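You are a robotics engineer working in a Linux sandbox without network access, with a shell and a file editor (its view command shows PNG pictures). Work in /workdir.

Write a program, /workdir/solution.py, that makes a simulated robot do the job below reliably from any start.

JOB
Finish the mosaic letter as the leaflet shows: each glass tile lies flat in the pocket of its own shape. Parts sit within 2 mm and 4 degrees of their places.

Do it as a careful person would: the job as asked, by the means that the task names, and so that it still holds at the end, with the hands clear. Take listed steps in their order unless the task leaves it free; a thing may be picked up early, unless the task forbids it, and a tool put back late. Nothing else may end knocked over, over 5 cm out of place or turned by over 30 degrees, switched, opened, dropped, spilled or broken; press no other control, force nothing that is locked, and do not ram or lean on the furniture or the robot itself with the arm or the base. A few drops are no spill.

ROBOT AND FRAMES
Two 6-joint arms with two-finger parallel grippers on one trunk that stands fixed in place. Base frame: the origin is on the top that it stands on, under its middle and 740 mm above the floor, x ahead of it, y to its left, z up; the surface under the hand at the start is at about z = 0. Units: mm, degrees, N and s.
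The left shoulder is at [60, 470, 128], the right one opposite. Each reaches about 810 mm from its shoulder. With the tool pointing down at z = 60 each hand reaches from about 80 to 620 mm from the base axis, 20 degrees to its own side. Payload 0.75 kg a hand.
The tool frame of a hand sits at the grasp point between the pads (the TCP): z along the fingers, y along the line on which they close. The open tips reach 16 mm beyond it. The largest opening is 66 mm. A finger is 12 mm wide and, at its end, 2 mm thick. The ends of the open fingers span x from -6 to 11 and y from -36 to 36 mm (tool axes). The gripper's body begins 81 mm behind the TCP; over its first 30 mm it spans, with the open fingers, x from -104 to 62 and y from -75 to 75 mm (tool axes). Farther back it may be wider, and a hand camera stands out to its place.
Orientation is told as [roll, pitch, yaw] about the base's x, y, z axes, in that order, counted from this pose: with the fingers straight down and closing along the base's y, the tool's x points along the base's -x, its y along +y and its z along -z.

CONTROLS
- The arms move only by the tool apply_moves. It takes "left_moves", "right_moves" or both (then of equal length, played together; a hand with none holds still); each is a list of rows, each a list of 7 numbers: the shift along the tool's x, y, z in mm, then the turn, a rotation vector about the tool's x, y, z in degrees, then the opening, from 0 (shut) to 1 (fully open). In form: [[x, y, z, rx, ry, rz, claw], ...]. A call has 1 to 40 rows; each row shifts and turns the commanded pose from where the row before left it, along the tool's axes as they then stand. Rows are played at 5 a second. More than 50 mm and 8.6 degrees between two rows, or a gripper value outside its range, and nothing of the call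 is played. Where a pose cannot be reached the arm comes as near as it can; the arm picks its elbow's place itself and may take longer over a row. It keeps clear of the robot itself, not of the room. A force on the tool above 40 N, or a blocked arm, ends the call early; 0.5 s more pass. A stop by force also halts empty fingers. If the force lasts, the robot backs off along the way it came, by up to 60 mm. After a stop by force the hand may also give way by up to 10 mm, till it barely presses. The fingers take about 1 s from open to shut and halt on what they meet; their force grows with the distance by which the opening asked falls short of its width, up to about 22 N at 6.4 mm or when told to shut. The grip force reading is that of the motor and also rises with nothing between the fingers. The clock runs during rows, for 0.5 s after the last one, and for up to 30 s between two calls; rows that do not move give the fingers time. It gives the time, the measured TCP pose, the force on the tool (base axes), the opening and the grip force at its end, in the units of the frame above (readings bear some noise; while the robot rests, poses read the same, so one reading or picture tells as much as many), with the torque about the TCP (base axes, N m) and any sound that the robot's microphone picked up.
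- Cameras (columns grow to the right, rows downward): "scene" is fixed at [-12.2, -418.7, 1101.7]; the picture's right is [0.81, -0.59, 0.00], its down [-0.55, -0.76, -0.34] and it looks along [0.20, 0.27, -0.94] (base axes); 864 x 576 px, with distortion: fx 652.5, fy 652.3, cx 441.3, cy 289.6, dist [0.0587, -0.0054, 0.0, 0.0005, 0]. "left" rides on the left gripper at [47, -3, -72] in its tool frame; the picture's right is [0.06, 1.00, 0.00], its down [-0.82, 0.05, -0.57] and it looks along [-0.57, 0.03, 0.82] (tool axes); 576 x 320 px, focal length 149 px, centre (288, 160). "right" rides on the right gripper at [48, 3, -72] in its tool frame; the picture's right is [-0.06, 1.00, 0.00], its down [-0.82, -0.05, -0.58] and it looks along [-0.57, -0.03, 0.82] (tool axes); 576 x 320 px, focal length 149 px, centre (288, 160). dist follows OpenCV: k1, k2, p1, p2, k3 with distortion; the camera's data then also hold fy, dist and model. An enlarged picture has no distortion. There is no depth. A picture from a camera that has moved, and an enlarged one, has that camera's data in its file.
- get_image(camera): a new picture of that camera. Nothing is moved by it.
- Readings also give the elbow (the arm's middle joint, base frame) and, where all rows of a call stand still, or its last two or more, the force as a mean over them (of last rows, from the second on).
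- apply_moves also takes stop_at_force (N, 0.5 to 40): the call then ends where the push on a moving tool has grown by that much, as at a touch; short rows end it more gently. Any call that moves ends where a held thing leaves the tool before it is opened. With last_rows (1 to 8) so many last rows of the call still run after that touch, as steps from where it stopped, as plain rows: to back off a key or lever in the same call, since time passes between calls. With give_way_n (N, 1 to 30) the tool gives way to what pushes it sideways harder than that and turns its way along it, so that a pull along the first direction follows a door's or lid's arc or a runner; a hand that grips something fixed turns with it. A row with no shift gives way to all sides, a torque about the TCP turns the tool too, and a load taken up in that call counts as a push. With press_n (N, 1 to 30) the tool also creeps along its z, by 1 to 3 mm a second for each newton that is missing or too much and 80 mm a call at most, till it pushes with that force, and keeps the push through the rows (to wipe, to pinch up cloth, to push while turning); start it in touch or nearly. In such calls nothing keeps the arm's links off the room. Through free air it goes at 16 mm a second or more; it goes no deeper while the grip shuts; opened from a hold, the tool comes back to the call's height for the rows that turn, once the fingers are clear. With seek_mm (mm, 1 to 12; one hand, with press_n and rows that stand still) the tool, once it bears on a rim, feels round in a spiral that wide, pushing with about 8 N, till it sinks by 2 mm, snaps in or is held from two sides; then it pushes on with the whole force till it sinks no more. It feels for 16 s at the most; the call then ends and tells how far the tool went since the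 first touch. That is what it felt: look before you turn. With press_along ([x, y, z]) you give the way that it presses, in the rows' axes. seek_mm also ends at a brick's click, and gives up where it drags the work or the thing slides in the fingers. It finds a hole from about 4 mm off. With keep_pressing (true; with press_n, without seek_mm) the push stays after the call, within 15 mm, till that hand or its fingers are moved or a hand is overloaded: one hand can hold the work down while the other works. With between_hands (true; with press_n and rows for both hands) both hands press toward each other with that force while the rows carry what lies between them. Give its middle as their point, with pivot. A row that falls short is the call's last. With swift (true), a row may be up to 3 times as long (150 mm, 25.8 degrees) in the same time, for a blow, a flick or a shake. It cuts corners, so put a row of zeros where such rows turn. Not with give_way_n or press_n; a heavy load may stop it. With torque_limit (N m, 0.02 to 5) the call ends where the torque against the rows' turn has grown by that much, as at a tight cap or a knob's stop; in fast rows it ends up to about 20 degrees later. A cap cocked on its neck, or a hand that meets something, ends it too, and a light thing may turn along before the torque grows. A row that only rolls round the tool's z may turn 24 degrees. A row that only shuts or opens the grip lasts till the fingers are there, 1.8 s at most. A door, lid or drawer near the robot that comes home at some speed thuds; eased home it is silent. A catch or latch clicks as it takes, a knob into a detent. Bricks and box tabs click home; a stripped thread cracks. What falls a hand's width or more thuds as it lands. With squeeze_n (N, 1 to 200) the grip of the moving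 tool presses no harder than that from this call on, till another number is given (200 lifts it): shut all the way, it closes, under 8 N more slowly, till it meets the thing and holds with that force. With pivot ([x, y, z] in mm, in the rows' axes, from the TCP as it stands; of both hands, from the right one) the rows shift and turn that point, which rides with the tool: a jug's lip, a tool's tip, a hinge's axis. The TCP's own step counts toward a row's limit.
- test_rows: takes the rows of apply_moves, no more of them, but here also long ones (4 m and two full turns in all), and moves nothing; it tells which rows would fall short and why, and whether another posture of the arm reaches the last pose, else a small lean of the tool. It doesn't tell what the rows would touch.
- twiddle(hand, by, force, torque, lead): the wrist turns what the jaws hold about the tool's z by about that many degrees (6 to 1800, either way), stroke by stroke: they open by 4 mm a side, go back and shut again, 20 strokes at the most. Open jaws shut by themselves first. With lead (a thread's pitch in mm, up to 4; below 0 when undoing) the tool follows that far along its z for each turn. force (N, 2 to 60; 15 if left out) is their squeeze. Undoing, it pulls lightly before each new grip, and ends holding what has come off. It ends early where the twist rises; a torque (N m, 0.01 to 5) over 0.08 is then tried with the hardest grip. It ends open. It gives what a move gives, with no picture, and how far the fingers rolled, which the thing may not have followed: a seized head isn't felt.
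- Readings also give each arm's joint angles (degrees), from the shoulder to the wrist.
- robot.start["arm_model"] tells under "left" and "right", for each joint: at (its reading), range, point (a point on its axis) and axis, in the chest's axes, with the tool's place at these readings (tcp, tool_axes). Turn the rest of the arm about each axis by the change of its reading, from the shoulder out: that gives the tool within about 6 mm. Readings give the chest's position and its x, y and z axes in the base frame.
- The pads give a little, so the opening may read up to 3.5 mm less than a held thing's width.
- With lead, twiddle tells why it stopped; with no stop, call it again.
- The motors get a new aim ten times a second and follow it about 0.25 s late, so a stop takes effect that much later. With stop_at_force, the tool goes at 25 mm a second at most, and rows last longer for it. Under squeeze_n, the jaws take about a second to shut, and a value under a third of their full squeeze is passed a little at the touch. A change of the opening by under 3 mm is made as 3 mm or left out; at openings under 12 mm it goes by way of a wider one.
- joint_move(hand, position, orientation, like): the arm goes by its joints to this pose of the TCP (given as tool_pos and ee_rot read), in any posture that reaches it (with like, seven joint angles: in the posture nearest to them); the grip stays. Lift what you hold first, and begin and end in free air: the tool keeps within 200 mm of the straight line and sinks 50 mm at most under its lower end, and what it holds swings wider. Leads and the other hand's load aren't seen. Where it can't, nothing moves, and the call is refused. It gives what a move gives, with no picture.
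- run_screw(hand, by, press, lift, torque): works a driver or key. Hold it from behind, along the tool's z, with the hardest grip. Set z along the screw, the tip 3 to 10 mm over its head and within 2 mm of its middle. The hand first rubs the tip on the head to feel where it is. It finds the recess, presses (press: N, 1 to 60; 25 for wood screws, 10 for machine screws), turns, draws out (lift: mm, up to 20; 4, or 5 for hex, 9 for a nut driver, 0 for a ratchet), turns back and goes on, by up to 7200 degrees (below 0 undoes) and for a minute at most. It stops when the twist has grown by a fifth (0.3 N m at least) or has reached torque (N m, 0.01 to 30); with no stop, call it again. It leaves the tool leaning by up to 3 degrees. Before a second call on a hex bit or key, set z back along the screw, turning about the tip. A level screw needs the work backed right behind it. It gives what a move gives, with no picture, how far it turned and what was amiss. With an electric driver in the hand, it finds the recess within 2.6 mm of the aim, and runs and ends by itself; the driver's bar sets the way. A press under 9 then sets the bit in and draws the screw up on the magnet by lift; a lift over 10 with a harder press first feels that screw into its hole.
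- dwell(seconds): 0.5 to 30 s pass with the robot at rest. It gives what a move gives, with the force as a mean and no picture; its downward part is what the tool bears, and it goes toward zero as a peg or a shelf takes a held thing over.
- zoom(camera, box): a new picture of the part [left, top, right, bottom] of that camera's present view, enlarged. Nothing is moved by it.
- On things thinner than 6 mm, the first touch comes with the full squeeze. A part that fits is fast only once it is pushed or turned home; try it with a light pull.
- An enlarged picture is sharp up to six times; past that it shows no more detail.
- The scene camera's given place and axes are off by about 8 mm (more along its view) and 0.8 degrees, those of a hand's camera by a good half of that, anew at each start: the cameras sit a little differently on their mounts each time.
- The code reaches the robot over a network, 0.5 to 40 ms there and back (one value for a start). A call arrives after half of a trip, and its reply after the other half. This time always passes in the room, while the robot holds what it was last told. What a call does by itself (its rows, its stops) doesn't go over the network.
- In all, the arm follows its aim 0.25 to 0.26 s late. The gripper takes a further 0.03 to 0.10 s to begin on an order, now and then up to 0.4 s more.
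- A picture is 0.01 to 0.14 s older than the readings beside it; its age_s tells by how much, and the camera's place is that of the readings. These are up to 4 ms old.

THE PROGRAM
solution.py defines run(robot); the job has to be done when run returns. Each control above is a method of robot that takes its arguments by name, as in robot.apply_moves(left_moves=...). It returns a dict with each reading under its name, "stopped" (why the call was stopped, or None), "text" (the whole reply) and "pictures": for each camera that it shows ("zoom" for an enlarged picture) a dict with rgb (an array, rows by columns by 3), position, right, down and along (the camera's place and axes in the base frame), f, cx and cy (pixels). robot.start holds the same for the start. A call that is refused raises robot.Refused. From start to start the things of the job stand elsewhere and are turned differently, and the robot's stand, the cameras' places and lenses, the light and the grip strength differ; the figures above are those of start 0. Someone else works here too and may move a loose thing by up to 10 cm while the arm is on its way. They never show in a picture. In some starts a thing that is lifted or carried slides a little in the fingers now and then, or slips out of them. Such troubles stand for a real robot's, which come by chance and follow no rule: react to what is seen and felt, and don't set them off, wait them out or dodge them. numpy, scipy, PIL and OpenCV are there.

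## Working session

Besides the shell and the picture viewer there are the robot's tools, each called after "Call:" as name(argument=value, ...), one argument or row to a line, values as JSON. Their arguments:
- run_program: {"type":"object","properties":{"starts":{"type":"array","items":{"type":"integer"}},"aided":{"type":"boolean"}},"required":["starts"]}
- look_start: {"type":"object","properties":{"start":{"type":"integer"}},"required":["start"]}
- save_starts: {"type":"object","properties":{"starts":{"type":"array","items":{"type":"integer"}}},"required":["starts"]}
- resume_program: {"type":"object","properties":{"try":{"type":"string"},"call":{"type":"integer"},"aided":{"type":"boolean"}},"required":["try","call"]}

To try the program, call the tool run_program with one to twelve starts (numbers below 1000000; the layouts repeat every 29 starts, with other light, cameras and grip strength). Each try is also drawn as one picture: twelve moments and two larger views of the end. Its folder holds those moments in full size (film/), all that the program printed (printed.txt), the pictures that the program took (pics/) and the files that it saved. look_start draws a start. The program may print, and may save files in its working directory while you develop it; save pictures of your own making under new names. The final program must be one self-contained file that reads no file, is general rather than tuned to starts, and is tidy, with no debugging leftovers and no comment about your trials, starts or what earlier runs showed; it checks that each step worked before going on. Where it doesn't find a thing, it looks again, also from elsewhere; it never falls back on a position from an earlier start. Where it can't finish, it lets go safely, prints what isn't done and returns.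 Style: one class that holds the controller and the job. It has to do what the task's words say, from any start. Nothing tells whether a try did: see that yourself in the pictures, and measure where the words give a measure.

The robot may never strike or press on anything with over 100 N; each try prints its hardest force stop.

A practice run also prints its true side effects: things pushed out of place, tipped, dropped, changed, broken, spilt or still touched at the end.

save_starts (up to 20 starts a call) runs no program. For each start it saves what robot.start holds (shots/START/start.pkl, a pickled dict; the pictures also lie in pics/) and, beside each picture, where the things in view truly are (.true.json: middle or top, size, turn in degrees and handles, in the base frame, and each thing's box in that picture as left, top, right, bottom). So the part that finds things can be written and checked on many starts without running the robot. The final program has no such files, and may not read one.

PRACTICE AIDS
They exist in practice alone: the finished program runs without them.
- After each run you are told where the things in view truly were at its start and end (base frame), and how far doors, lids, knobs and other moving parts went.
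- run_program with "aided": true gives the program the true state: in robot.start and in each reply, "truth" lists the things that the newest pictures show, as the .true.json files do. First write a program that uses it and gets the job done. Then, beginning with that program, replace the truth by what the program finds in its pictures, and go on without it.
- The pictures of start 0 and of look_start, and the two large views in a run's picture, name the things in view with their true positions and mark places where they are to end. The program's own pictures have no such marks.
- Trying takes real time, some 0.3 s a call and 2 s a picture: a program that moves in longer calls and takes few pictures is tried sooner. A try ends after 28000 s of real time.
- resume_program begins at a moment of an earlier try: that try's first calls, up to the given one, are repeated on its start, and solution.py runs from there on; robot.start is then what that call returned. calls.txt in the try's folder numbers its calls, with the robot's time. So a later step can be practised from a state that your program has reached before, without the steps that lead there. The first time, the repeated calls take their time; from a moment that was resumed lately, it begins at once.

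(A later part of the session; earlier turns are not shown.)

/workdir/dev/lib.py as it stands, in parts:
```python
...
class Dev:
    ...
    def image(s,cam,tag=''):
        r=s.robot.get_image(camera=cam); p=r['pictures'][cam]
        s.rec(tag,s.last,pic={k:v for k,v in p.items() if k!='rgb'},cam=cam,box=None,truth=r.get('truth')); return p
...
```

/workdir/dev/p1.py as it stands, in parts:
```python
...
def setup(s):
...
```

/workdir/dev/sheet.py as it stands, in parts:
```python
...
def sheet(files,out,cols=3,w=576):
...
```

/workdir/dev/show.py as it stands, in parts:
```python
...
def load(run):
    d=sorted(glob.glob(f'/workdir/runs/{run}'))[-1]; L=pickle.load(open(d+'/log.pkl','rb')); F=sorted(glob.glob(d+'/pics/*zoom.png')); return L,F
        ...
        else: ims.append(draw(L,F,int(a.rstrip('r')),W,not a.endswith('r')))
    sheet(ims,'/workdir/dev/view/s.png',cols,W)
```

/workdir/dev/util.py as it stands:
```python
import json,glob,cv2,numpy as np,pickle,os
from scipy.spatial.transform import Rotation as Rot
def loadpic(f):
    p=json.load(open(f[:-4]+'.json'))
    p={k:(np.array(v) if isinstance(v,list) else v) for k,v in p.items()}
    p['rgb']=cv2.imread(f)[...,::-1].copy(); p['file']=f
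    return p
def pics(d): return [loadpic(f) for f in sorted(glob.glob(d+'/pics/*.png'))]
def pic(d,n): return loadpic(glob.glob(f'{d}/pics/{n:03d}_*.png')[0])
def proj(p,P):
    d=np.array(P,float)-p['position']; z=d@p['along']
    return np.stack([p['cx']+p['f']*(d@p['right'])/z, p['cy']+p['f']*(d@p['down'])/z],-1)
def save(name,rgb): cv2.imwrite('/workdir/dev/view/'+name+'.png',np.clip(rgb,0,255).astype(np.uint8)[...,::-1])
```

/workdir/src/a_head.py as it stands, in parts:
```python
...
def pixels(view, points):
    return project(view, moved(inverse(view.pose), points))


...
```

Call:
run_program(
  starts=[1,3,10,25,27,23],
  aided=true,
)

```text
start 1: the program ran to its end; ended at 533 s after 367 calls; force stops 0; side effects: mo tile11 is still touched; picture: runs/018_start1/film.png
truly, at the start (base frame, mm): glass tile middle [90.0, 119.0, 7.0], turned -152.0 degrees; glass tile middle [354.0, 352.0, 7.0], turned 55.0 degrees; glass tile middle [118.0, -300.0, 7.0], turned -93.0 degrees; glass tile middle [432.0, 430.0, 7.0], turned 102.0 degrees; glass tile middle [316.0, -268.0, 7.0], turned -134.0 degrees; glass tile middle [225.0, 217.0, 7.0], turned -159.0 degrees; glass tile middle [315.0, -426.0, 7.0], turned -15.0 degrees; glass tile middle [-2.0, -103.0, 7.0], turned -4.0 degrees; glass tile middle [313.0, 180.0, 7.0], turned -176.0 degrees; glass tile middle [323.0, 278.0, 7.0], turned -130.0 degrees; glass tile middle [153.0, 353.0, 7.0], turned 40.0 degrees; leaflet middle [499.0, 2.0, 133.0], turned -97.0 degrees; mosaic letter blank middle [252.0, -10.0, 16.0], turned -90.0 degrees
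truly, at the end (base frame, mm): glass tile middle [329.0, 74.0, 33.0], turned -90.0 degrees; glass tile middle [296.0, 73.0, 33.0], turned -90.0 degrees; glass tile middle [258.0, 73.0, 33.0], turned -90.0 degrees; glass tile middle [218.0, 68.0, 33.0], turned -90.0 degrees; glass tile middle [191.0, 43.0, 33.0], turned -90.0 degrees; glass tile middle [174.0, 17.0, 33.0], turned -90.0 degrees; glass tile middle [172.0, -17.0, 33.0], turned -90.0 degrees; glass tile middle [183.0, -60.0, 33.0], turned -90.0 degrees; glass tile middle [220.0, -85.0, 33.0], turned -90.0 degrees; glass tile middle [268.0, -94.0, 33.0], turned -90.0 degrees; glass tile middle [303.0, -91.0, 69.0], turned -91.0 degrees; glass tile middle [181.0, -382.0, 7.0], turned 55.0 degrees; mosaic letter blank middle [252.0, -10.0, 16.0], turned -90.0 degrees; leaflet middle [499.0, 2.0, 133.0], turned -97.0 degrees; masking tape middle [550.0, -580.0, 13.0], turned -40.0 degrees
tile 1 is not where it was; looking again
tile 10 is not where it was; looking again
tile 10 is not where it was; looking again
tile 10 is not where it was; looking again
tile 10 is not where it was; looking again
tile 10 is not where it was; looking again
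tile 10 is not where it was; looking again
tile 10 is not where it was; looking again
tile 11 is not where it was; looking again
tile 11 has slid too far in the fingers; looking again
no clear way for the left arm; looking again
out of the left arm's reach; looking again
out of the left arm's reach; looking again
out of the left arm's reach; looking again
out of the left arm's reach; looking again
out of the left arm's reach; looking again
out of the left arm's reach; looking again
out of the left arm's reach; looking again
out of the left arm's reach; looking again
out of the left arm's reach; looking again
Giving up: tile 11 could not be laid.
Not done: these tiles are not in their pockets: 11 (red), 12 (orange).

start 3: the program ran to its end; ended at 555 s after 416 calls; force stops 0; side effects: none; picture: runs/018_start3/film.png
truly, at the start (base frame, mm): glass tile middle [197.0, -273.0, 7.0], turned 74.0 degrees; glass tile middle [484.0, 455.0, 7.0], turned -141.0 degrees; glass tile middle [212.0, -67.0, 7.0], turned -36.0 degrees; glass tile middle [240.0, 307.0, 7.0], turned -162.0 degrees; glass tile middle [314.0, -214.0, 7.0], turned -155.0 degrees; glass tile middle [361.0, 393.0, 7.0], turned -141.0 degrees; glass tile middle [357.0, -68.0, 7.0], turned -79.0 degrees; glass tile middle [370.0, -321.0, 7.0], turned 91.0 degrees; glass tile middle [316.0, 487.0, 7.0], turned 96.0 degrees; glass tile middle [121.0, 152.0, 7.0], turned -5.0 degrees; glass tile middle [218.0, 435.0, 7.0], turned -84.0 degrees; glass tile middle [129.0, 20.0, 7.0], turned 86.0 degrees; mosaic letter blank middle [302.0, 90.0, 16.0], turned -90.0 degrees; leaflet middle [562.0, 156.0, 133.0], turned -93.0 degrees
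truly, at the end (base frame, mm): glass tile middle [380.0, 174.0, 33.0], turned -90.0 degrees; glass tile middle [346.0, 174.0, 33.0], turned -90.0 degrees; glass tile middle [309.0, 174.0, 33.0], turned -91.0 degrees; glass tile middle [268.0, 168.0, 33.0], turned -90.0 degrees; glass tile middle [240.0, 145.0, 33.0], turned -90.0 degrees; glass tile middle [225.0, 118.0, 33.0], turned -90.0 degrees; glass tile middle [223.0, 83.0, 33.0], turned -90.0 degrees; glass tile middle [233.0, 38.0, 33.0], turned -90.0 degrees; glass tile middle [270.0, 15.0, 33.0], turned -90.0 degrees; glass tile middle [318.0, 7.0, 33.0], turned -90.0 degrees; glass tile middle [356.0, 6.0, 33.0], turned -90.0 degrees; glass tile middle [386.0, 6.0, 33.0], turned -90.0 degrees; masking tape middle [600.0, -480.0, 13.0], turned -40.0 degrees; glue bottle middle [600.0, 660.0, 88.0], turned -80.0 degrees; mosaic letter blank middle [302.0, 90.0, 16.0], turned -90.0 degrees
tile 3 is not where it was; looking again
tile 6 has slid too far in the fingers; looking again
All twelve tiles lie flat in their pockets.

start 10: the program ran to its end; ended at 769 s after 566 calls; force stops 0; side effects: none; picture: runs/018_start10/film.png
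truly, at the start (base frame, mm): glass tile middle [158.0, -175.0, 7.0], turned 67.0 degrees; glass tile middle [287.0, 351.0, 7.0], turned 133.0 degrees; glass tile middle [396.0, -117.0, 7.0], turned -22.0 degrees; glass tile middle [389.0, 523.0, 7.0], turned -128.0 degrees; glass tile middle [362.0, -256.0, 7.0], turned 162.0 degrees; glass tile middle [136.0, 90.0, 7.0], turned -48.0 degrees; glass tile middle [155.0, -317.0, 7.0], turned 57.0 degrees; glass tile middle [466.0, -218.0, 7.0], turned -14.0 degrees; glass tile middle [61.0, 305.0, 7.0], turned 22.0 degrees; glass tile middle [202.0, 278.0, 7.0], turned -16.0 degrees; glass tile middle [517.0, 432.0, 7.0], turned 97.0 degrees; glass tile middle [276.0, -184.0, 7.0], turned 104.0 degrees; mosaic letter blank middle [302.0, 90.0, 16.0], turned -90.0 degrees; leaflet middle [577.0, 80.0, 133.0], turned -88.0 degrees
truly, at the end (base frame, mm): glass tile middle [379.0, 174.0, 33.0], turned -90.0 degrees; glass tile middle [345.0, 175.0, 33.0], turned -90.0 degrees; glass tile middle [308.0, 175.0, 33.0], turned -90.0 degrees; glass tile middle [268.0, 169.0, 33.0], turned -90.0 degrees; glass tile middle [240.0, 146.0, 33.0], turned -91.0 degrees; glass tile middle [224.0, 119.0, 33.0], turned -90.0 degrees; glass tile middle [222.0, 85.0, 33.0], turned -91.0 degrees; glass tile middle [231.0, 40.0, 33.0], turned -91.0 degrees; glass tile middle [268.0, 16.0, 33.0], turned -91.0 degrees; glass tile middle [316.0, 7.0, 33.0], turned -91.0 degrees; glass tile middle [354.0, 5.0, 33.0], turned -91.0 degrees; glass tile middle [384.0, 6.0, 33.0], turned -90.0 degrees; masking tape middle [600.0, -480.0, 13.0], turned -40.0 degrees; glue bottle middle [600.0, 660.0, 88.0], turned -80.0 degrees; mosaic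 letter blank middle [301.0, 90.0, 16.0], turned -90.0 degrees
tile 11 has slid too far in the fingers; looking again
tile 11 does not sit in the fingers as it should; looking again
tile 11 does not sit in the fingers as it should; looking again
All twelve tiles lie flat in their pockets.

start 25: the program ran to its end; ended at 656 s after 576 calls; force stops 1, the hardest at 42 N; side effects: none; picture: runs/018_start25/film.png
truly, at the start (base frame, mm): glass tile middle [147.0, -364.0, 7.0], turned 40.0 degrees; glass tile middle [129.0, 246.0, 7.0], turned -93.0 degrees; glass tile middle [257.0, -484.0, 7.0], turned 7.0 degrees; glass tile middle [261.0, 377.0, 7.0], turned 67.0 degrees; glass tile middle [396.0, -481.0, 7.0], turned -88.0 degrees; glass tile middle [62.0, -103.0, 7.0], turned 44.0 degrees; glass tile middle [401.0, -599.0, 7.0], turned -18.0 degrees; glass tile middle [91.0, -200.0, 7.0], turned -110.0 degrees; glass tile middle [320.0, 191.0, 7.0], turned 58.0 degrees; glass tile middle [421.0, 57.0, 7.0], turned 135.0 degrees; glass tile middle [291.0, 97.0, 7.0], turned -127.0 degrees; glass tile middle [395.0, -386.0, 7.0], turned -138.0 degrees; mosaic letter blank middle [302.0, -110.0, 16.0], turned -90.0 degrees; leaflet middle [581.0, -156.0, 133.0], turned -90.0 degrees
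truly, at the end (base frame, mm): glass tile middle [380.0, -26.0, 33.0], turned -91.0 degrees; glass tile middle [346.0, -26.0, 33.0], turned -90.0 degrees; glass tile middle [308.0, -27.0, 33.0], turned -90.0 degrees; glass tile middle [268.0, -31.0, 33.0], turned -90.0 degrees; glass tile middle [241.0, -56.0, 33.0], turned -90.0 degrees; glass tile middle [225.0, -83.0, 33.0], turned -90.0 degrees; glass tile middle [223.0, -116.0, 33.0], turned -90.0 degrees; glass tile middle [232.0, -161.0, 33.0], turned -90.0 degrees; glass tile middle [270.0, -186.0, 33.0], turned -90.0 degrees; glass tile middle [318.0, -194.0, 33.0], turned -90.0 degrees; glass tile middle [355.0, -195.0, 33.0], turned -90.0 degrees; glass tile middle [385.0, -195.0, 33.0], turned -90.0 degrees; glue bottle middle [600.0, 460.0, 88.0], turned -80.0 degrees; mosaic letter blank middle [302.0, -110.0, 16.0], turned -90.0 degrees; masking tape middle [600.0, -680.0, 13.0], turned -40.0 degrees
the left arm stopped in row 13 (left hand): the arm was blocked; the commanded pose is now the measured one; looking again
the left arm stopped in row 8 (left hand): the arm was blocked (upper arm on something outside); the commanded pose is now the measured one; looking again
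the left arm stopped in row 8 (left hand): the arm was blocked (upper arm on something outside); the commanded pose is now the measured one; looking again
the right arm stopped in row 4 (right hand): the force on the tool passed its limit at 42 N (the readings are from after the stop); the commanded pose is now the measured one; looking again
the left arm stopped in row 4 (left hand): the held thing left the tool; the commanded pose is now the measured one; looking again
the fingers do not get down beside tile 8; looking again
All twelve tiles lie flat in their pockets.

start 27: the program ran to its end; ended at 346 s after 214 calls; force stops 11, the hardest at 40 N; side effects: none; picture: runs/018_start27/film.png
truly, at the start (base frame, mm): glass tile middle [341.0, -177.0, 7.0], turned -53.0 degrees; glass tile middle [293.0, 417.0, 7.0], turned 1.0 degrees; glass tile middle [274.0, -262.0, 7.0], turned -73.0 degrees; glass tile middle [134.0, 320.0, 7.0], turned 102.0 degrees; glass tile middle [426.0, -266.0, 7.0], turned 95.0 degrees; glass tile middle [190.0, 469.0, 7.0], turned -65.0 degrees; glass tile middle [184.0, -394.0, 7.0], turned 139.0 degrees; glass tile middle [238.0, -186.0, 7.0], turned -12.0 degrees; glass tile middle [373.0, 195.0, 7.0], turned -117.0 degrees; glass tile middle [380.0, 310.0, 7.0], turned 85.0 degrees; glass tile middle [152.0, 140.0, 7.0], turned 16.0 degrees; glass tile middle [123.0, -192.0, 7.0], turned -9.0 degrees; mosaic letter blank middle [302.0, -10.0, 16.0], turned -90.0 degrees; leaflet middle [551.0, 68.0, 133.0], turned -88.0 degrees
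truly, at the end (base frame, mm): glass tile middle [241.0, -116.0, 26.0], turned -46.0 degrees; glass tile middle [293.0, 417.0, 7.0], turned 1.0 degrees; glass tile middle [274.0, -262.0, 7.0], turned -73.0 degrees; glass tile middle [134.0, 320.0, 7.0], turned 102.0 degrees; glass tile middle [426.0, -266.0, 7.0], turned 95.0 degrees; glass tile middle [190.0, 469.0, 7.0], turned -65.0 degrees; glass tile middle [184.0, -394.0, 7.0], turned 139.0 degrees; glass tile middle [238.0, -186.0, 7.0], turned -12.0 degrees; glass tile middle [373.0, 195.0, 7.0], turned -117.0 degrees; glass tile middle [380.0, 310.0, 7.0], turned 85.0 degrees; glass tile middle [152.0, 140.0, 7.0], turned 16.0 degrees; glass tile middle [123.0, -192.0, 7.0], turned -9.0 degrees; glue bottle middle [600.0, 560.0, 88.0], turned -80.0 degrees; masking tape middle [600.0, -580.0, 13.0], turned -40.0 degrees
the left arm stopped in row 10 (left hand): the force on the tool passed its limit at 40 N (the readings are from after the stop); the commanded pose is now the measured one; looking again
the right arm stopped in row 7 (right hand): the held thing left the tool; the commanded pose is now the measured one; looking again
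the left arm stopped in row 25 (left hand): the force on the tool passed its limit at 40 N (the readings are from after the stop); the commanded pose is now the measured one; looking again
the left arm stopped in row 4 (left hand): the force on the tool passed its limit at 40 N (the readings are from after the stop); the commanded pose is now the measured one; looking again
the left arm stopped in row 5 (left hand): the force on the tool passed its limit at 40 N (the readings are from after the stop); the commanded pose is now the measured one; looking again
the left arm stopped in row 12 (left hand): the force on the tool passed its limit at 40 N (the readings are from after the stop); the commanded pose is now the measured one; looking again
the left arm stopped in row 4 (left hand): the force on the tool passed its limit at 40 N (the readings are from after the stop); the commanded pose is now the measured one; looking again
the left arm stopped in row 5 (left hand): the force on the tool passed its limit at 40 N (the readings are from after the stop); the commanded pose is now the measured one; looking again
the left arm stopped in row 5 (left hand): the force on the tool passed its limit at 40 N (the readings are from after the stop); the commanded pose is now the measured one; looking again
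the left arm stopped in row 4 (left hand): the force on the tool passed its limit at 40 N (the readings are from after the stop); the commanded pose is now the measured one; looking again
the left arm stopped in row 12 (left hand): the force on the tool passed its limit at 40 N (the readings are from after the stop); the commanded pose is now the measured one; looking again
the left arm stopped in row 3 (left hand): the force on the tool passed its limit at 40 N (the readings are from after the stop); the commanded pose is now the measured one; looking again
Giving up: tile 1 could not be laid.
Not done: these tiles are not in their pockets: 1 (green), 2 (yellow), 3 (blue), 4 (white), 5 (orange), 6 (green), 7 (red), 8 (white), 9 (blue), 10 (yellow), 11 (red), 12 (orange).

start 23: the program ran to its end; ended at 683 s after 513 calls; force stops 0; side effects: none; picture: runs/018_start23/film.png
truly, at the start (base frame, mm): glass tile middle [369.0, -394.0, 7.0], turned -43.0 degrees; glass tile middle [335.0, 556.0, 7.0], turned 154.0 degrees; glass tile middle [411.0, -120.0, 7.0], turned 175.0 degrees; glass tile middle [248.0, 423.0, 7.0], turned 29.0 degrees; glass tile middle [528.0, -139.0, 7.0], turned 93.0 degrees; glass tile middle [76.0, 313.0, 7.0], turned 96.0 degrees; glass tile middle [356.0, -303.0, 7.0], turned 157.0 degrees; glass tile middle [238.0, -93.0, 7.0], turned -154.0 degrees; glass tile middle [352.0, 350.0, 7.0], turned 26.0 degrees; glass tile middle [255.0, 251.0, 7.0], turned -49.0 degrees; glass tile middle [433.0, 488.0, 7.0], turned -83.0 degrees; glass tile middle [247.0, -229.0, 7.0], turned 12.0 degrees; mosaic letter blank middle [302.0, 90.0, 16.0], turned -90.0 degrees; leaflet middle [569.0, 127.0, 133.0],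 turned -95.0 degrees
truly, at the end (base frame, mm): glass tile middle [380.0, 174.0, 33.0], turned -90.0 degrees; glass tile middle [346.0, 174.0, 33.0], turned -90.0 degrees; glass tile middle [308.0, 175.0, 33.0], turned -90.0 degrees; glass tile middle [268.0, 169.0, 33.0], turned -90.0 degrees; glass tile middle [240.0, 145.0, 33.0], turned -90.0 degrees; glass tile middle [224.0, 118.0, 33.0], turned -90.0 degrees; glass tile middle [223.0, 84.0, 33.0], turned -90.0 degrees; glass tile middle [232.0, 40.0, 33.0], turned -90.0 degrees; glass tile middle [270.0, 15.0, 33.0], turned -90.0 degrees; glass tile middle [317.0, 7.0, 33.0], turned -90.0 degrees; glass tile middle [355.0, 7.0, 33.0], turned -90.0 degrees; glass tile middle [385.0, 5.0, 33.0], turned -90.0 degrees; masking tape middle [600.0, -480.0, 13.0], turned -40.0 degrees; glue bottle middle [600.0, 660.0, 88.0], turned -80.0 degrees; mosaic letter blank middle [302.0, 90.0, 16.0], turned -90.0 degrees
tile 7 has slid too far in the fingers; looking again
no clear way for the right arm; looking again
no clear way for the right arm; looking again
no clear way for the right arm; looking again
All twelve tiles lie flat in their pockets.
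```

```bash
cd /workdir && grep -v "^ *[0-9]*    \(fit\|steer\)" runs/018_start27/log.txt | cut -c1-170 | head -50; echo; grep -v "^ *[0-9]*    \(fit\|steer\)" runs/018_start25/log.txt | cut -c1-170 | head -48
```

```text
  59 PREPARED blank [301.6 -8.9] leaflet [552.9 72.0] 3
  59 FIND [0, 1, 2, 3, 4, 5, 6, 7, 8, 9, 10, 11]
  62   spot #17 [90 -480]  6:0.86(186,-390) 7:0.62(-53,-334) 1s
  62   spot #18 [90 0]  3:0.80(232,-176) 4:0.64(124,-188) 7:0.96(233,-181) 10:0.94(149,140) 11:0.90(125,-189) 1s
  62   spot #19 [90 480]  1:0.93(293,416) 3:0.97(128,320) 5:0.71(189,469) 7:0.67(127,319) 9:0.62(291,418) 1s
  62   spot #20 [490 -480]  0s
  62   spot #21 [490 0]  0:0.86(344,-172) 8:0.94(373,195) 2s
  62   spot #22 [490 480]  1:0.95(293,416) 1:0.65(381,314) 9:0.91(379,313) 9:0.63(291,418) 1s
  67   spot #23 [189 469]  1:0.95(290,416) 5:0.87(186,469) 9:0.66(289,417) 1s
  67   spot #23 [189 469] PERCHED [2, 4] 1s
  72   spot #24 [14 9]  3:0.64(-24,21) 0s
  72   spot #24 [14 9] PERCHED [2, 4] 0s
  75   spot #25 [214 409]  1:0.95(292,417) 3:0.97(126,319) 5:0.84(187,470) 7:0.71(128,320) 9:0.63(290,419) 0s
  75   spot #25 [214 409] PERCHED [2, 4] 0s
  80   spot #26 [214 -391]  6:0.94(186,-391) 0s
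  80   spot #26 [214 -391] PERCHED [2, 4] 0s
  83   spot #27 [214 -591]  3:0.70(235,-727) 3:0.62(171,-728) 1s
  83   spot #27 [214 -591] PERCHED [2, 4] 1s
  89   spot #28 [214 609]  0s
  89   spot #28 [214 609] PERCHED [2, 4] 0s
  95   spot #29 [14 409]  3:0.88(127,318) 7:0.72(124,316) 7:0.64(-120,367) 0s
  95   spot #29 [14 409] PERCHED [2, 4] 1s
 105   spot #30 [14 -391]  0s
 105   spot #30 [14 -391] PERCHED [2, 4] 0s
 112   spot #31 [14 -591]  0s
 112   spot #31 [14 -591] PERCHED [2, 4] 0s
 120   spot #32 [14 -191]  4:0.65(123,-186) 11:0.79(125,-187) 0s
 120   spot #32 [14 -191] PERCHED [2, 4] 0s
 126 TROUBLE the left arm stopped in row 10 (left hand): the force on the tool passed its limit at 40 N (the readings are from after the stop); the commanded pose is now 
 126 RECOVER 0 [168 607 195]
 136   spot #33 [344 -172]  0:0.93(344,-173) 0s
 136   spot #33 [344 -172] PERCHED [2, 4] 1s
 136 PLAN 0 green [344 -173 0] right lean 0 cost 0.0 -> [130 -60] (1s; real 192)
 150    load [-1.0 -0.1 -0.7 0.1 0.3 0.1] open 39.4/40.6
 154 TROUBLE the right arm stopped in row 7 (right hand): the held thing left the tool; the commanded pose is now the measured one
 154 RECOVER 0 [180 -77 56]
 158   spot #36 [181 -77]  0s
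 158   spot #36 [181 -77] PERCHED [0, 2, 4] 1s
 158 FIND [0]
 162   spot #37 [90 -480]  6:0.86(186,-390) 0s
 162   spot #38 [90 0]  3:0.81(232,-176) 4:0.65(124,-188) 7:0.97(233,-181) 10:0.95(149,140) 11:0.89(125,-189) 1s
 162   spot #39 [90 480]  1:0.93(293,416) 3:0.97(128,320) 5:0.70(189,469) 7:0.65(127,319) 0s
 162   spot #40 [490 -480]  0s
 162   spot #41 [490 0]  8:0.94(373,195) 1s
 162   spot #42 [490 480]  1:0.97(293,416) 1:0.65(381,314) 9:0.94(379,313) 9:0.63(291,418) 1s
 169   spot #43 [4 -24]  0s
 169   spot #43 [4 -24] PERCHED [0, 2, 4] 0s
 173   spot #44 [204 -424]  6:0.92(185,-393) 0s
 173   spot #44 [204 -424] PERCHED [0, 2, 4] 2:0.92(276,-259,-3,t1) 0s
 178   spot #45 [204 576]  1:0.69(292,416) 0s

  58 PREPARED blank [302.4 -107.5] leaflet [587.2 -148.7] 1
  58 FIND [0, 1, 2, 3, 4, 5, 6, 7, 8, 9, 10, 11]
  62   spot #17 [90 -480]  2:0.94(259,-481) 1s
  62   spot #18 [90 0]  3:0.75(96,-191) 5:0.88(64,-99) 6:0.64(293,105) 7:0.95(96,-194) 10:0.95(293,103) 1s
  62   spot #19 [90 480]  3:0.73(258,384) 7:0.66(254,382) 1s
  62   spot #20 [490 -480]  4:0.94(402,-475) 4:0.68(400,-384) 6:0.93(405,-598) 9:0.65(399,-382) 10:0.64(403,-599) 11:0.95(399,-385) 11:0.64(404,-475) 1s
  62   spot #21 [490 0]  3:0.72(441,-154) 8:0.93(319,196) 9:0.64(412,63) 10:0.95(293,103) 11:0.68(429,-154) 11:0.70(413,61) 1s
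  62   spot #22 [490 480]  3:0.64(639,511) 3:0.65(607,453) 0s
  67   spot #23 [258 384]  3:0.97(254,381) 7:0.71(251,381) 0s
  67   spot #23 [258 384] PERCHED [0, 1, 9] 1s
  71   spot #24 [412 63]  6:0.65(290,103) 9:0.96(419,61) 10:0.97(290,103) 1s
  71   spot #24 [412 63] PERCHED [0, 1] 1s
  75   spot #25 [14 9]  5:0.84(62,-99) 0s
  75   spot #25 [14 9] PERCHED [0, 1] 0s
  79 TROUBLE the left arm stopped in row 13 (left hand): the arm was blocked; the commanded pose is now the measured one
  79 RECOVER 0 [238 345 186]
  85   spot #26 [243 339]  1:0.95(124,246) 3:0.98(254,382) 7:0.67(253,382) 8:0.79(317,197) 0s
  85   spot #26 [243 339] PERCHED [0] 0s
  85 FIND [0]
  87   spot #27 [90 -480]  2:0.94(259,-481) 0s
  87   spot #28 [90 0]  3:0.75(96,-191) 5:0.91(64,-99) 6:0.65(292,105) 7:0.96(96,-194) 10:0.95(293,103) 1s
  87   spot #29 [90 480]  3:0.74(258,384) 7:0.73(258,382) 1s
  87   spot #30 [490 -480]  4:0.92(402,-476) 4:0.68(400,-383) 6:0.94(405,-598) 9:0.64(399,-382) 11:0.95(399,-385) 11:0.64(404,-475) 1s
  87   spot #31 [490 0]  3:0.72(441,-154) 7:0.66(364,16) 7:0.72(380,21) 8:0.94(319,196) 9:0.67(410,63) 10:0.95(293,103) 11:0.67(413,61) 11:0.68(429,-154) 1s
  87   spot #32 [490 480]  3:0.64(638,511) 0s
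  95   spot #33 [53 1]  5:0.69(62,-98) 0s
  95   spot #33 [53 1] PERCHED [0] 0s
  99   spot #34 [253 401]  3:0.98(254,382) 7:0.74(250,382) 0s
  99   spot #34 [253 401] PERCHED [0] 0s
 103   spot #35 [253 -399]  11:0.72(397,-384) 0s
 103   spot #35 [253 -399] PERCHED [0] 0s
 107 TROUBLE the left arm stopped in row 8 (left hand): the arm was blocked (upper arm on something outside); the commanded pose is now the measured one
 107 RECOVER 0 [219 386 196]
 112   spot #36 [222 385]  1:0.94(126,246) 3:0.97(255,381) 7:0.77(252,381) 0s
 112   spot #36 [222 385] PERCHED [0] 0s
 112 FIND [0]
 114   spot #37 [90 -480]  2:0.95(259,-481) 1s
 114   spot #38 [90 0]  3:0.75(96,-191) 5:0.89(64,-99) 6:0.62(294,102) 7:0.96(96,-194) 10:0.95(293,103) 1s
 114   spot #39 [90 480]  3:0.73(258,384) 7:0.71(258,382) 1s
 114   spot #40 [490 -480]  4:0.93(402,-476) 4:0.69(401,-384) 6:0.91(405,-598) 9:0.65(398,-383) 10:0.64(403,-599) 11:0.95(399,-385) 11:0.64(404,-475) 1s
 114   spot #41 [490 0]  1:0.69(413,59) 3:0.69(441,-154) 3:0.63(396,22) 7:0.72(383,21) 8:0.92(319,196) 9:0.68(413,62) 10:0.95(294,104) 11:0.68(429,-155) 1s
 114   spot #42 [490 480]  0s
 122   spot #43 [56 0]  5:0.81(63,-99) 0s
 122   spot #43 [56 0] PERCHED [0] 0s
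 126   spot #44 [256 400]  3:0.97(254,382) 7:0.77(250,382) 0s
 126   spot #44 [256 400] PERCHED [0] 0s
 129   spot #45 [256 -400]  2:0.72(257,-482) 11:0.78(397,-384) 0s
 129   spot #45 [256 -400] PERCHED [0] 0s
```

View /workdir/runs/018_start27/film.png

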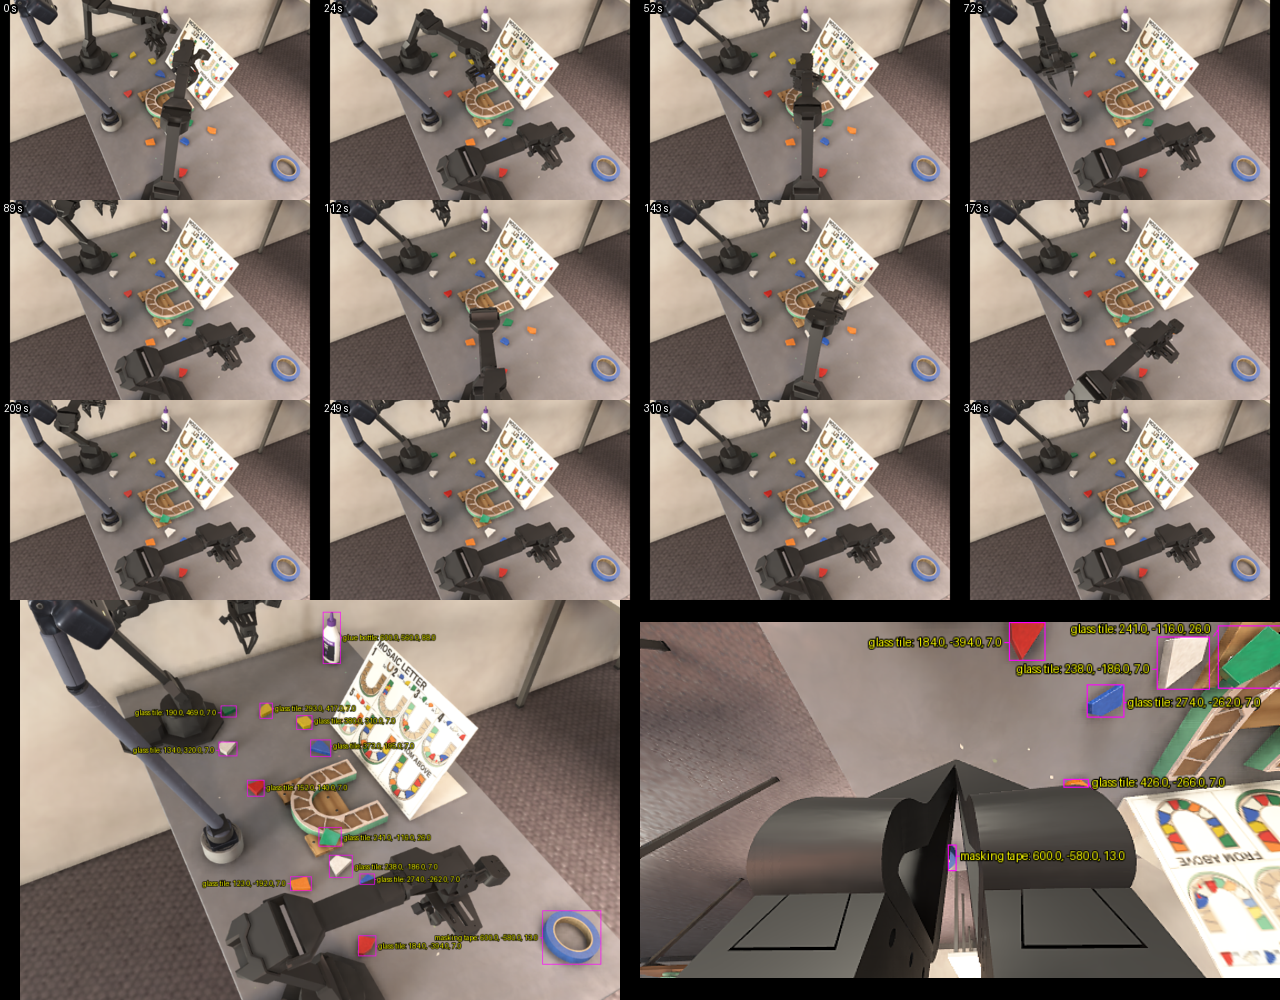

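```bash
cd /workdir/dev && cat > w1.py <<'EOF'
from show import *
import p1
ims=[]
for s in map(int,sys.argv[1:]):
    m=p1.setup(s); v=m.scene; im=v.image[...,::-1].astype(np.uint8).copy()
    for y in (500,600,700,800,-600,-700,-800):
        P=pixels(v,[(x,y,0) for x in range(-300,901,100)]); cv2.polylines(im,[P.astype(np.int32)],False,(0,255,255),1); cv2.putText(im,str(y),tuple(P[3].astype(int)),0,.45,(0,0,255),1)
    for x in (-200,-100,600):
        P=pixels(v,[(x,y,0) for y in range(-800,801,100)]); cv2.polylines(im,[P.astype(np.int32)],False,(255,255,0),1)
    cv2.putText(im,'%d blank y %d'%(s,m.blank[1,3]),(10,560),0,.8,(0,255,0),2); ims.append(im)
sheet(ims,'view/s.png',3,520)
EOF
python3 w1.py 25 27 8 0 18 11; python3 - <<'EOF'
import pickle,numpy as np
for run in('018_start25','018_start27'):
    L=pickle.load(open(f'/workdir/runs/{run}/log.pkl','rb'))
    T=[float(l.split()[0]) for l in open(f'/workdir/runs/{run}/log.txt') if 'TROUBLE' in l and 'stopped' in l]
    for l in L:
        if l['ev']=='play' and any(abs(l['t']-t)<.51 for t in T[:4]): print(run,l['t'],l['arm'],'from',np.degrees(l['q0']).round(),'at',np.degrees(l['q']).round(),'to',np.degrees(l['aims'][-1]).round(),l['force'])
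EOF
python3 -c "
import pickle;s=pickle.load(open('/workdir/shots/25/start.pkl','rb'));print(s['arm_model']['left'])"
```

```text
018_start25 78.9 left from [ 94.  -2. 100.   2.  65. 118.] at [ 34. -28. 122.   2.  83.  21.] to [ 19. -37. 127.   2.  87.  -2.] [-4.4, 7.2, -3.2]
018_start25 106.8 left from [ -3. -29. 119.   2.  88.  -2.] at [ 28. -31. 122.   1.  91.  -1.] to [ 94. -35. 129.   2.  98.  -1.] [2.6, 2.1, 0.4]
018_start25 133.4 left from [ -4. -29. 119.   2.  88.  -2.] at [ 28. -31. 122.   2.  92.  -1.] to [ 92. -35. 129.   2.  98.  -1.] [-1.1, 1.8, -1.9]
018_start25 161.9 right from [ 48. -16. 149.   4.  62. -11.] at [ 48. -13. 148.   6.  63. -13.] to [ 48. -12. 148.   4.  62. -10.] [-0.1, 0.6, 7.7]
018_start27 126.4 left from [ -2. -27. 118.  -1.  87.  -1.] at [-52. -36. 125.   1.  88. -11.] to [-106.  -41.  130.   -1.   88.    0.] [-5.4, -5.7, -5.9]
018_start27 153.6 right from [ 46.  18. 101.   0.  60.   8.] at [73. 16. 99. -0. 65. 35.] to [ 80.  18. 101.  -0.  60.  43.] [-2.3, -5.3, -2.4]
018_start27 208.5 left from [102.  -9. 106.  -1.  81.  -1.] at [-56. -38. 126.   1.  89. -11.] to [-115.  -47.  133.   -1.   91.    1.] [-4.7, -4.5, -3.4]
018_start27 213.8 left from [-54. -35. 115.   1. 100. -12.] at [-53. -36. 120.   1.  95.  -9.] to [-51. -35. 128.  -1.  86.   0.] [-1.2, -3.5, -6.4]
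{'at': [63.68, 40.33, 0.0, 30.25, 0.03, 110.28, 63.54], 'range': [[-175.0, 175.0], [-104.0, 70.0], [0.0, 0.0], [2.0, 178.0], [-175.0, 175.0], [-105.0, 126.0], [-175.0, 175.0]], 'point': [[60.0, 470.0, -48.0], [60.0, 470.0, 0.0], [60.0, 470.0, 0.0], [166.2, 255.3, 190.2], [249.9, 86.2, 256.7], [291.7, 1.7, 290.0], [290.9, 3.1, 185.2]], 'axis': [[0.0, 0.0, -1.0], [0.8963, 0.4435, 0.0], [0.0, 0.0, 0.0], [0.8963, 0.4435, 0.0], [-0.4182, 0.8453, -0.3325], [0.8964, 0.4433, -0.0006], [0.0072, -0.0132, 0.9999]], 'slides': [False, False, False, False, False, False, False], 'tcp': [290.3, 4.3, 90.2], 'tool_axes': [[-1.0, 0.0017, 0.0064], [0.0017, 0.9999, 0.0132], [-0.0064, 0.0132, -0.9999]]}
```

View /workdir/dev/view/s.png

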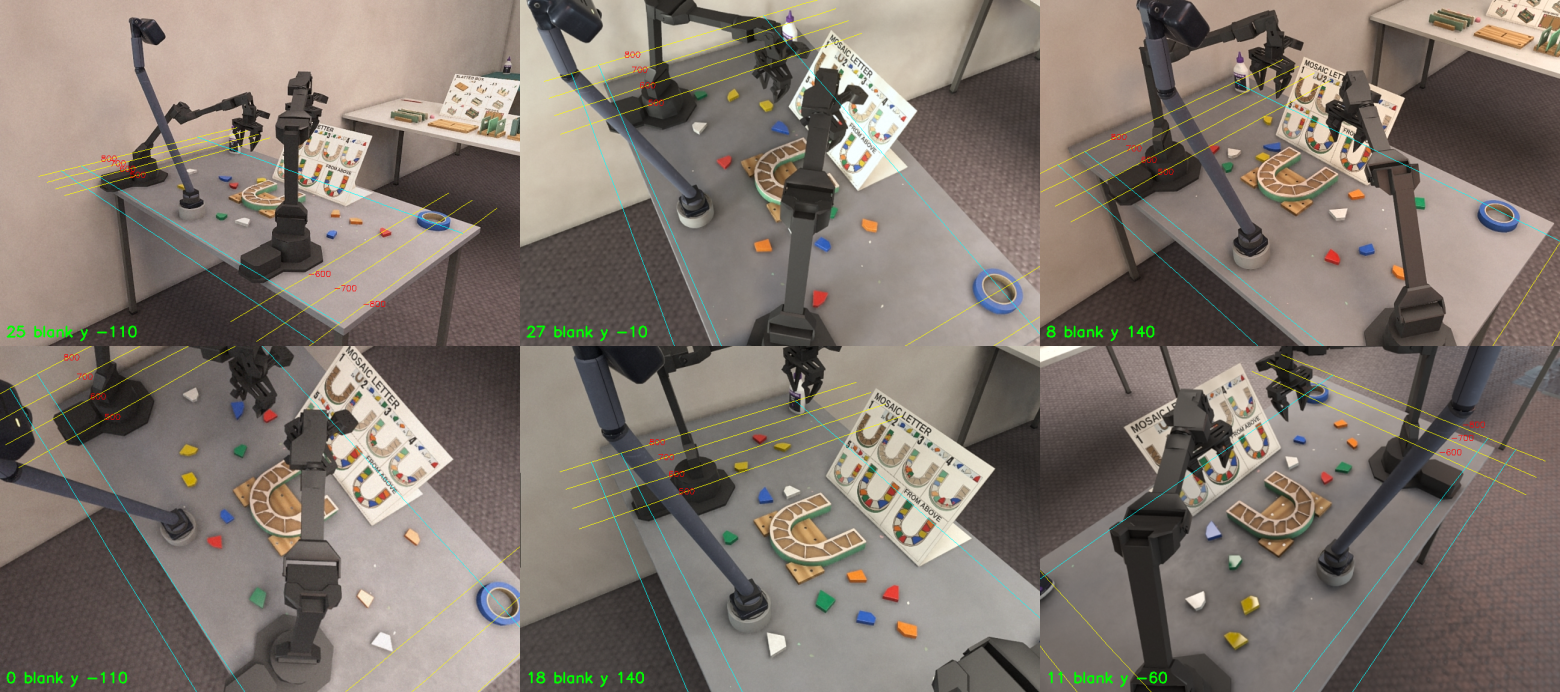

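```bash
cd /workdir && grep -n -B7 -A1 "slid too far" runs/018_start*/log.txt | cut -c1-150 | sed 's/runs.018_//; s/log.txt//' | grep -v steer; echo; grep -A14 -m1 "PLAN 9" runs/018_start1/log.txt | cut -c1-150; echo;  grep -A22 "slid too far" runs/018_start23/log.txt | cut -c1-150 | grep -v "fit\|steer"
```

```text
start1/-274- 525    fit #91 red s0.74 n50 z -2.6 tilt 0.0 d [-1.3 -0.3 -0.3 -0.0 0.0 0.1]
start1/-275- 525    fit #91 red s1.00 n67 z -0.8 tilt 1.0 d [-1.7 1.0 -0.9 1.6 7.7 -3.5]
start1/-276- 525    load [0.4 0.1 -2.1 -0.4 -0.9 -0.5] open 39.4/40.5
start1/-277- 531    fit #92 red s0.72 n48 z 42.0 tilt 1.0 d [0.8 -0.2 1.1 -0.1 0.1 0.2]
start1/-278- 531    fit #92 red s0.59 n40 z 45.6 tilt 27.8 d [4.9 0.0 5.4 0.0 -4.2 0.7]
start1/-279- 531    load [1.6 0.2 -2.8 -0.4 -1.0 -0.7] open 39.4/40.5
start1/-280- 531    fit #92 pocket s0.80 n126 z 0.1 tilt 0.4 d [1.3 -0.6 0.1 0.1 -0.3 0.2]
start1/:281: 531 TROUBLE tile 11 has slid too far in the fingers
start1/-282- 531 RECOVER 10 [309 -93 46]
--
start10/-273- 601    LOWER [0.2 -0.2 3.1 -0.6 0.5 0.2] F [2.4, -4.4, 9.4]
start10/-274- 602    fit #101 red s0.84 n57 z 36.2 tilt 1.1 d [0.1 -0.1 0.9 -0.0 0.2 0.1]
start10/-275- 602    fit #101 red s0.84 n57 z 35.7 tilt 2.3 d [2.6 -0.0 3.0 -0.3 -6.8 0.9]
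start10/-276- 602    load [3.1 0.6 -2.0 -0.4 -7.6 -1.1] open 39.4/40.5
start10/-277- 602    fit #101 pocket s0.97 n161 z -0.1 tilt 0.1 d [-1.3 0.2 -0.1 0.1 0.1 -0.5]
start10/:278: 602 TROUBLE tile 11 has slid too far in the fingers
start10/-279- 602 RECOVER 10 [356 2 40]
--
start23/-162- 378    fit #62 red s1.00 n79 z -0.6 tilt 0.0 d [0.2 0.6 -0.1 0.0 0.0 0.5]
start23/-163- 378    load [0.4 0.0 -0.3 -0.1 0.1 -0.5] open 39.2/40.1
start23/-164- 383    fit #63 red s0.35 n24 z 43.8 tilt 0.9 d [0.4 1.4 -0.1 -0.0 0.0 -1.0]
start23/-165- 383    fit #63 red s0.66 n46 z 45.8 tilt 10.6 d [0.5 -1.6 1.5 -3.7 -0.4 -0.4]
start23/-166- 383    load [7.5 -1.0 -0.4 -0.2 -11.3 0.2] open 38.8/40.1
start23/-167- 383    fit #63 pocket s0.99 n84 z -0.1 tilt 0.1 d [0.1 0.0 -0.1 -0.1 0.1 -0.0]
start23/:168: 383 TROUBLE tile 7 has slid too far in the fingers
start23/-169- 383 RECOVER 6 [227 71 50]
--
start3/-144- 319    fit #57 green s1.00 n79 z -0.6 tilt 0.1 d [-0.5 0.8 -0.2 -0.1 0.0 0.2]
start3/-145- 319    load [-0.8 0.4 -1.1 -0.1 0.1 -0.4] open 38.2/38.7
start3/-146- 323    fit #58 green s0.56 n36 z 45.3 tilt 0.4 d [-0.6 -2.3 -0.8 -0.0 0.0 0.1]
start3/-147- 323    fit #58 green s1.00 n93 z 46.2 tilt 2.6 d [-0.5 0.1 -0.6 -2.8 0.9 0.0]
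start3/-148- 323    load [5.3 0.2 -1.1 0.4 -2.4 -0.3] open 37.4/38.7
start3/-149- 323    fit #58 pocket s0.96 n72 z -0.2 tilt 0.1 d [-0.1 0.1 -0.2 0.1 0.1 0.1]
start3/:150: 323 TROUBLE tile 6 has slid too far in the fingers
start3/-151- 323 RECOVER 5 [224 114 52]

 349 PLAN 9 yellow [326 275 0] left lean 0 cost 0.0 -> [310 180] (2s; real 511)
 356    fit #67 yellow s1.00 n118 z -0.6 tilt 0.0 d [-0.6 -2.4 0.8 0.0 -0.0 0.6]
 358    steer [-2.0 -0.7 -13.9 0.4 0.7 0.3] -> 2 True [-1.0 0.5 0.0 0.0 0.3 -0.1]
 360    steer [1.2 -1.5 -0.0 -0.1 0.1 -0.1] -> 1 True [0.5 -0.4 -0.7 0.0 0.2 -0.0]
 362    fit #68 yellow s0.99 n82 z -0.2 tilt 0.0 d [1.7 0.3 0.4 0.0 -0.0 -1.0]
 362    load [-1.8 0.2 0.5 0.1 0.2 1.0] open 40.0/41.0
 365    fit #69 yellow s1.00 n90 z 25.7 tilt 0.3 d [-0.0 -0.1 -0.1 -0.0 -0.3 0.2]
 365    load [-1.8 0.2 0.6 0.1 -0.1 0.9] open 40.0/41.0
 367    steer [1.2 -1.4 0.4 -0.5 -0.1 -0.1] -> 0 True 
 368    lower [-2.0 2.5 -0.1 0.9 0.4 0.1] F [0.6, -0.1, 9.0]
 371 PLAN 9 yellow [308 183 0] left lean 12 cost 0.8  (0s; real 536)
 377    fit #70 yellow s0.30 n30 z -4.4 tilt 0.0 d [0.3 -0.7 -3.1 0.0 0.0 -1.2]
 377    fit #70 perched yellow s1.00 n120 z -0.1 tilt 0.8 d [2.7 -0.2 1.2 -0.5 0.3 7.2]
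 377    fit #70 yellow s0.34 n32 z -6.9 tilt 0.0 d [0.3 0.3 1.2 0.0 0.0 -1.5]
 377    fit #70 perched yellow s1.00 n120 z -0.1 tilt 0.8 d [3.8 0.8 8.0 -0.1 1.2 4.9]

 383 TROUBLE tile 7 has slid too far in the fingers
 383 RECOVER 6 [227 71 50]
 386 TROUBLE no clear way for the right arm
 386 RECOVER 6 [226 67 74]
 389 TROUBLE no clear way for the right arm
 389 RECOVER 6 [226 65 92]
 392 TROUBLE no clear way for the right arm
 392 RECOVER 6 [226 63 83]
 399 TROUBLE tile 7 does not sit in the fingers as it should
 402    lower [2.4 -1.5 2.1 -0.4 -0.2 -0.2] F [-1.1, -14.0, 4.6]
 415   spot #65 [147 58]  6:0.95(147,57) 10:0.62(144,58) 0s
 415 PLAN 6 red [147 57 0] left lean 0 cost 0.5  (0s; real 568)
 427    load [-1.0 0.0 -0.3 0.1 -0.2 0.2] open 39.2/40.1
 439    load [-2.0 0.1 0.5 0.1 -0.1 -0.2] open 39.2/40.1
```

```bash
cd /workdir && python3 dev/show.py 3 018_start27 36 018_start1 70 91 92 018_start23 63 018_start10 101 018_start3 58 018_start1 91r 92r
```

```text
(no output)
```

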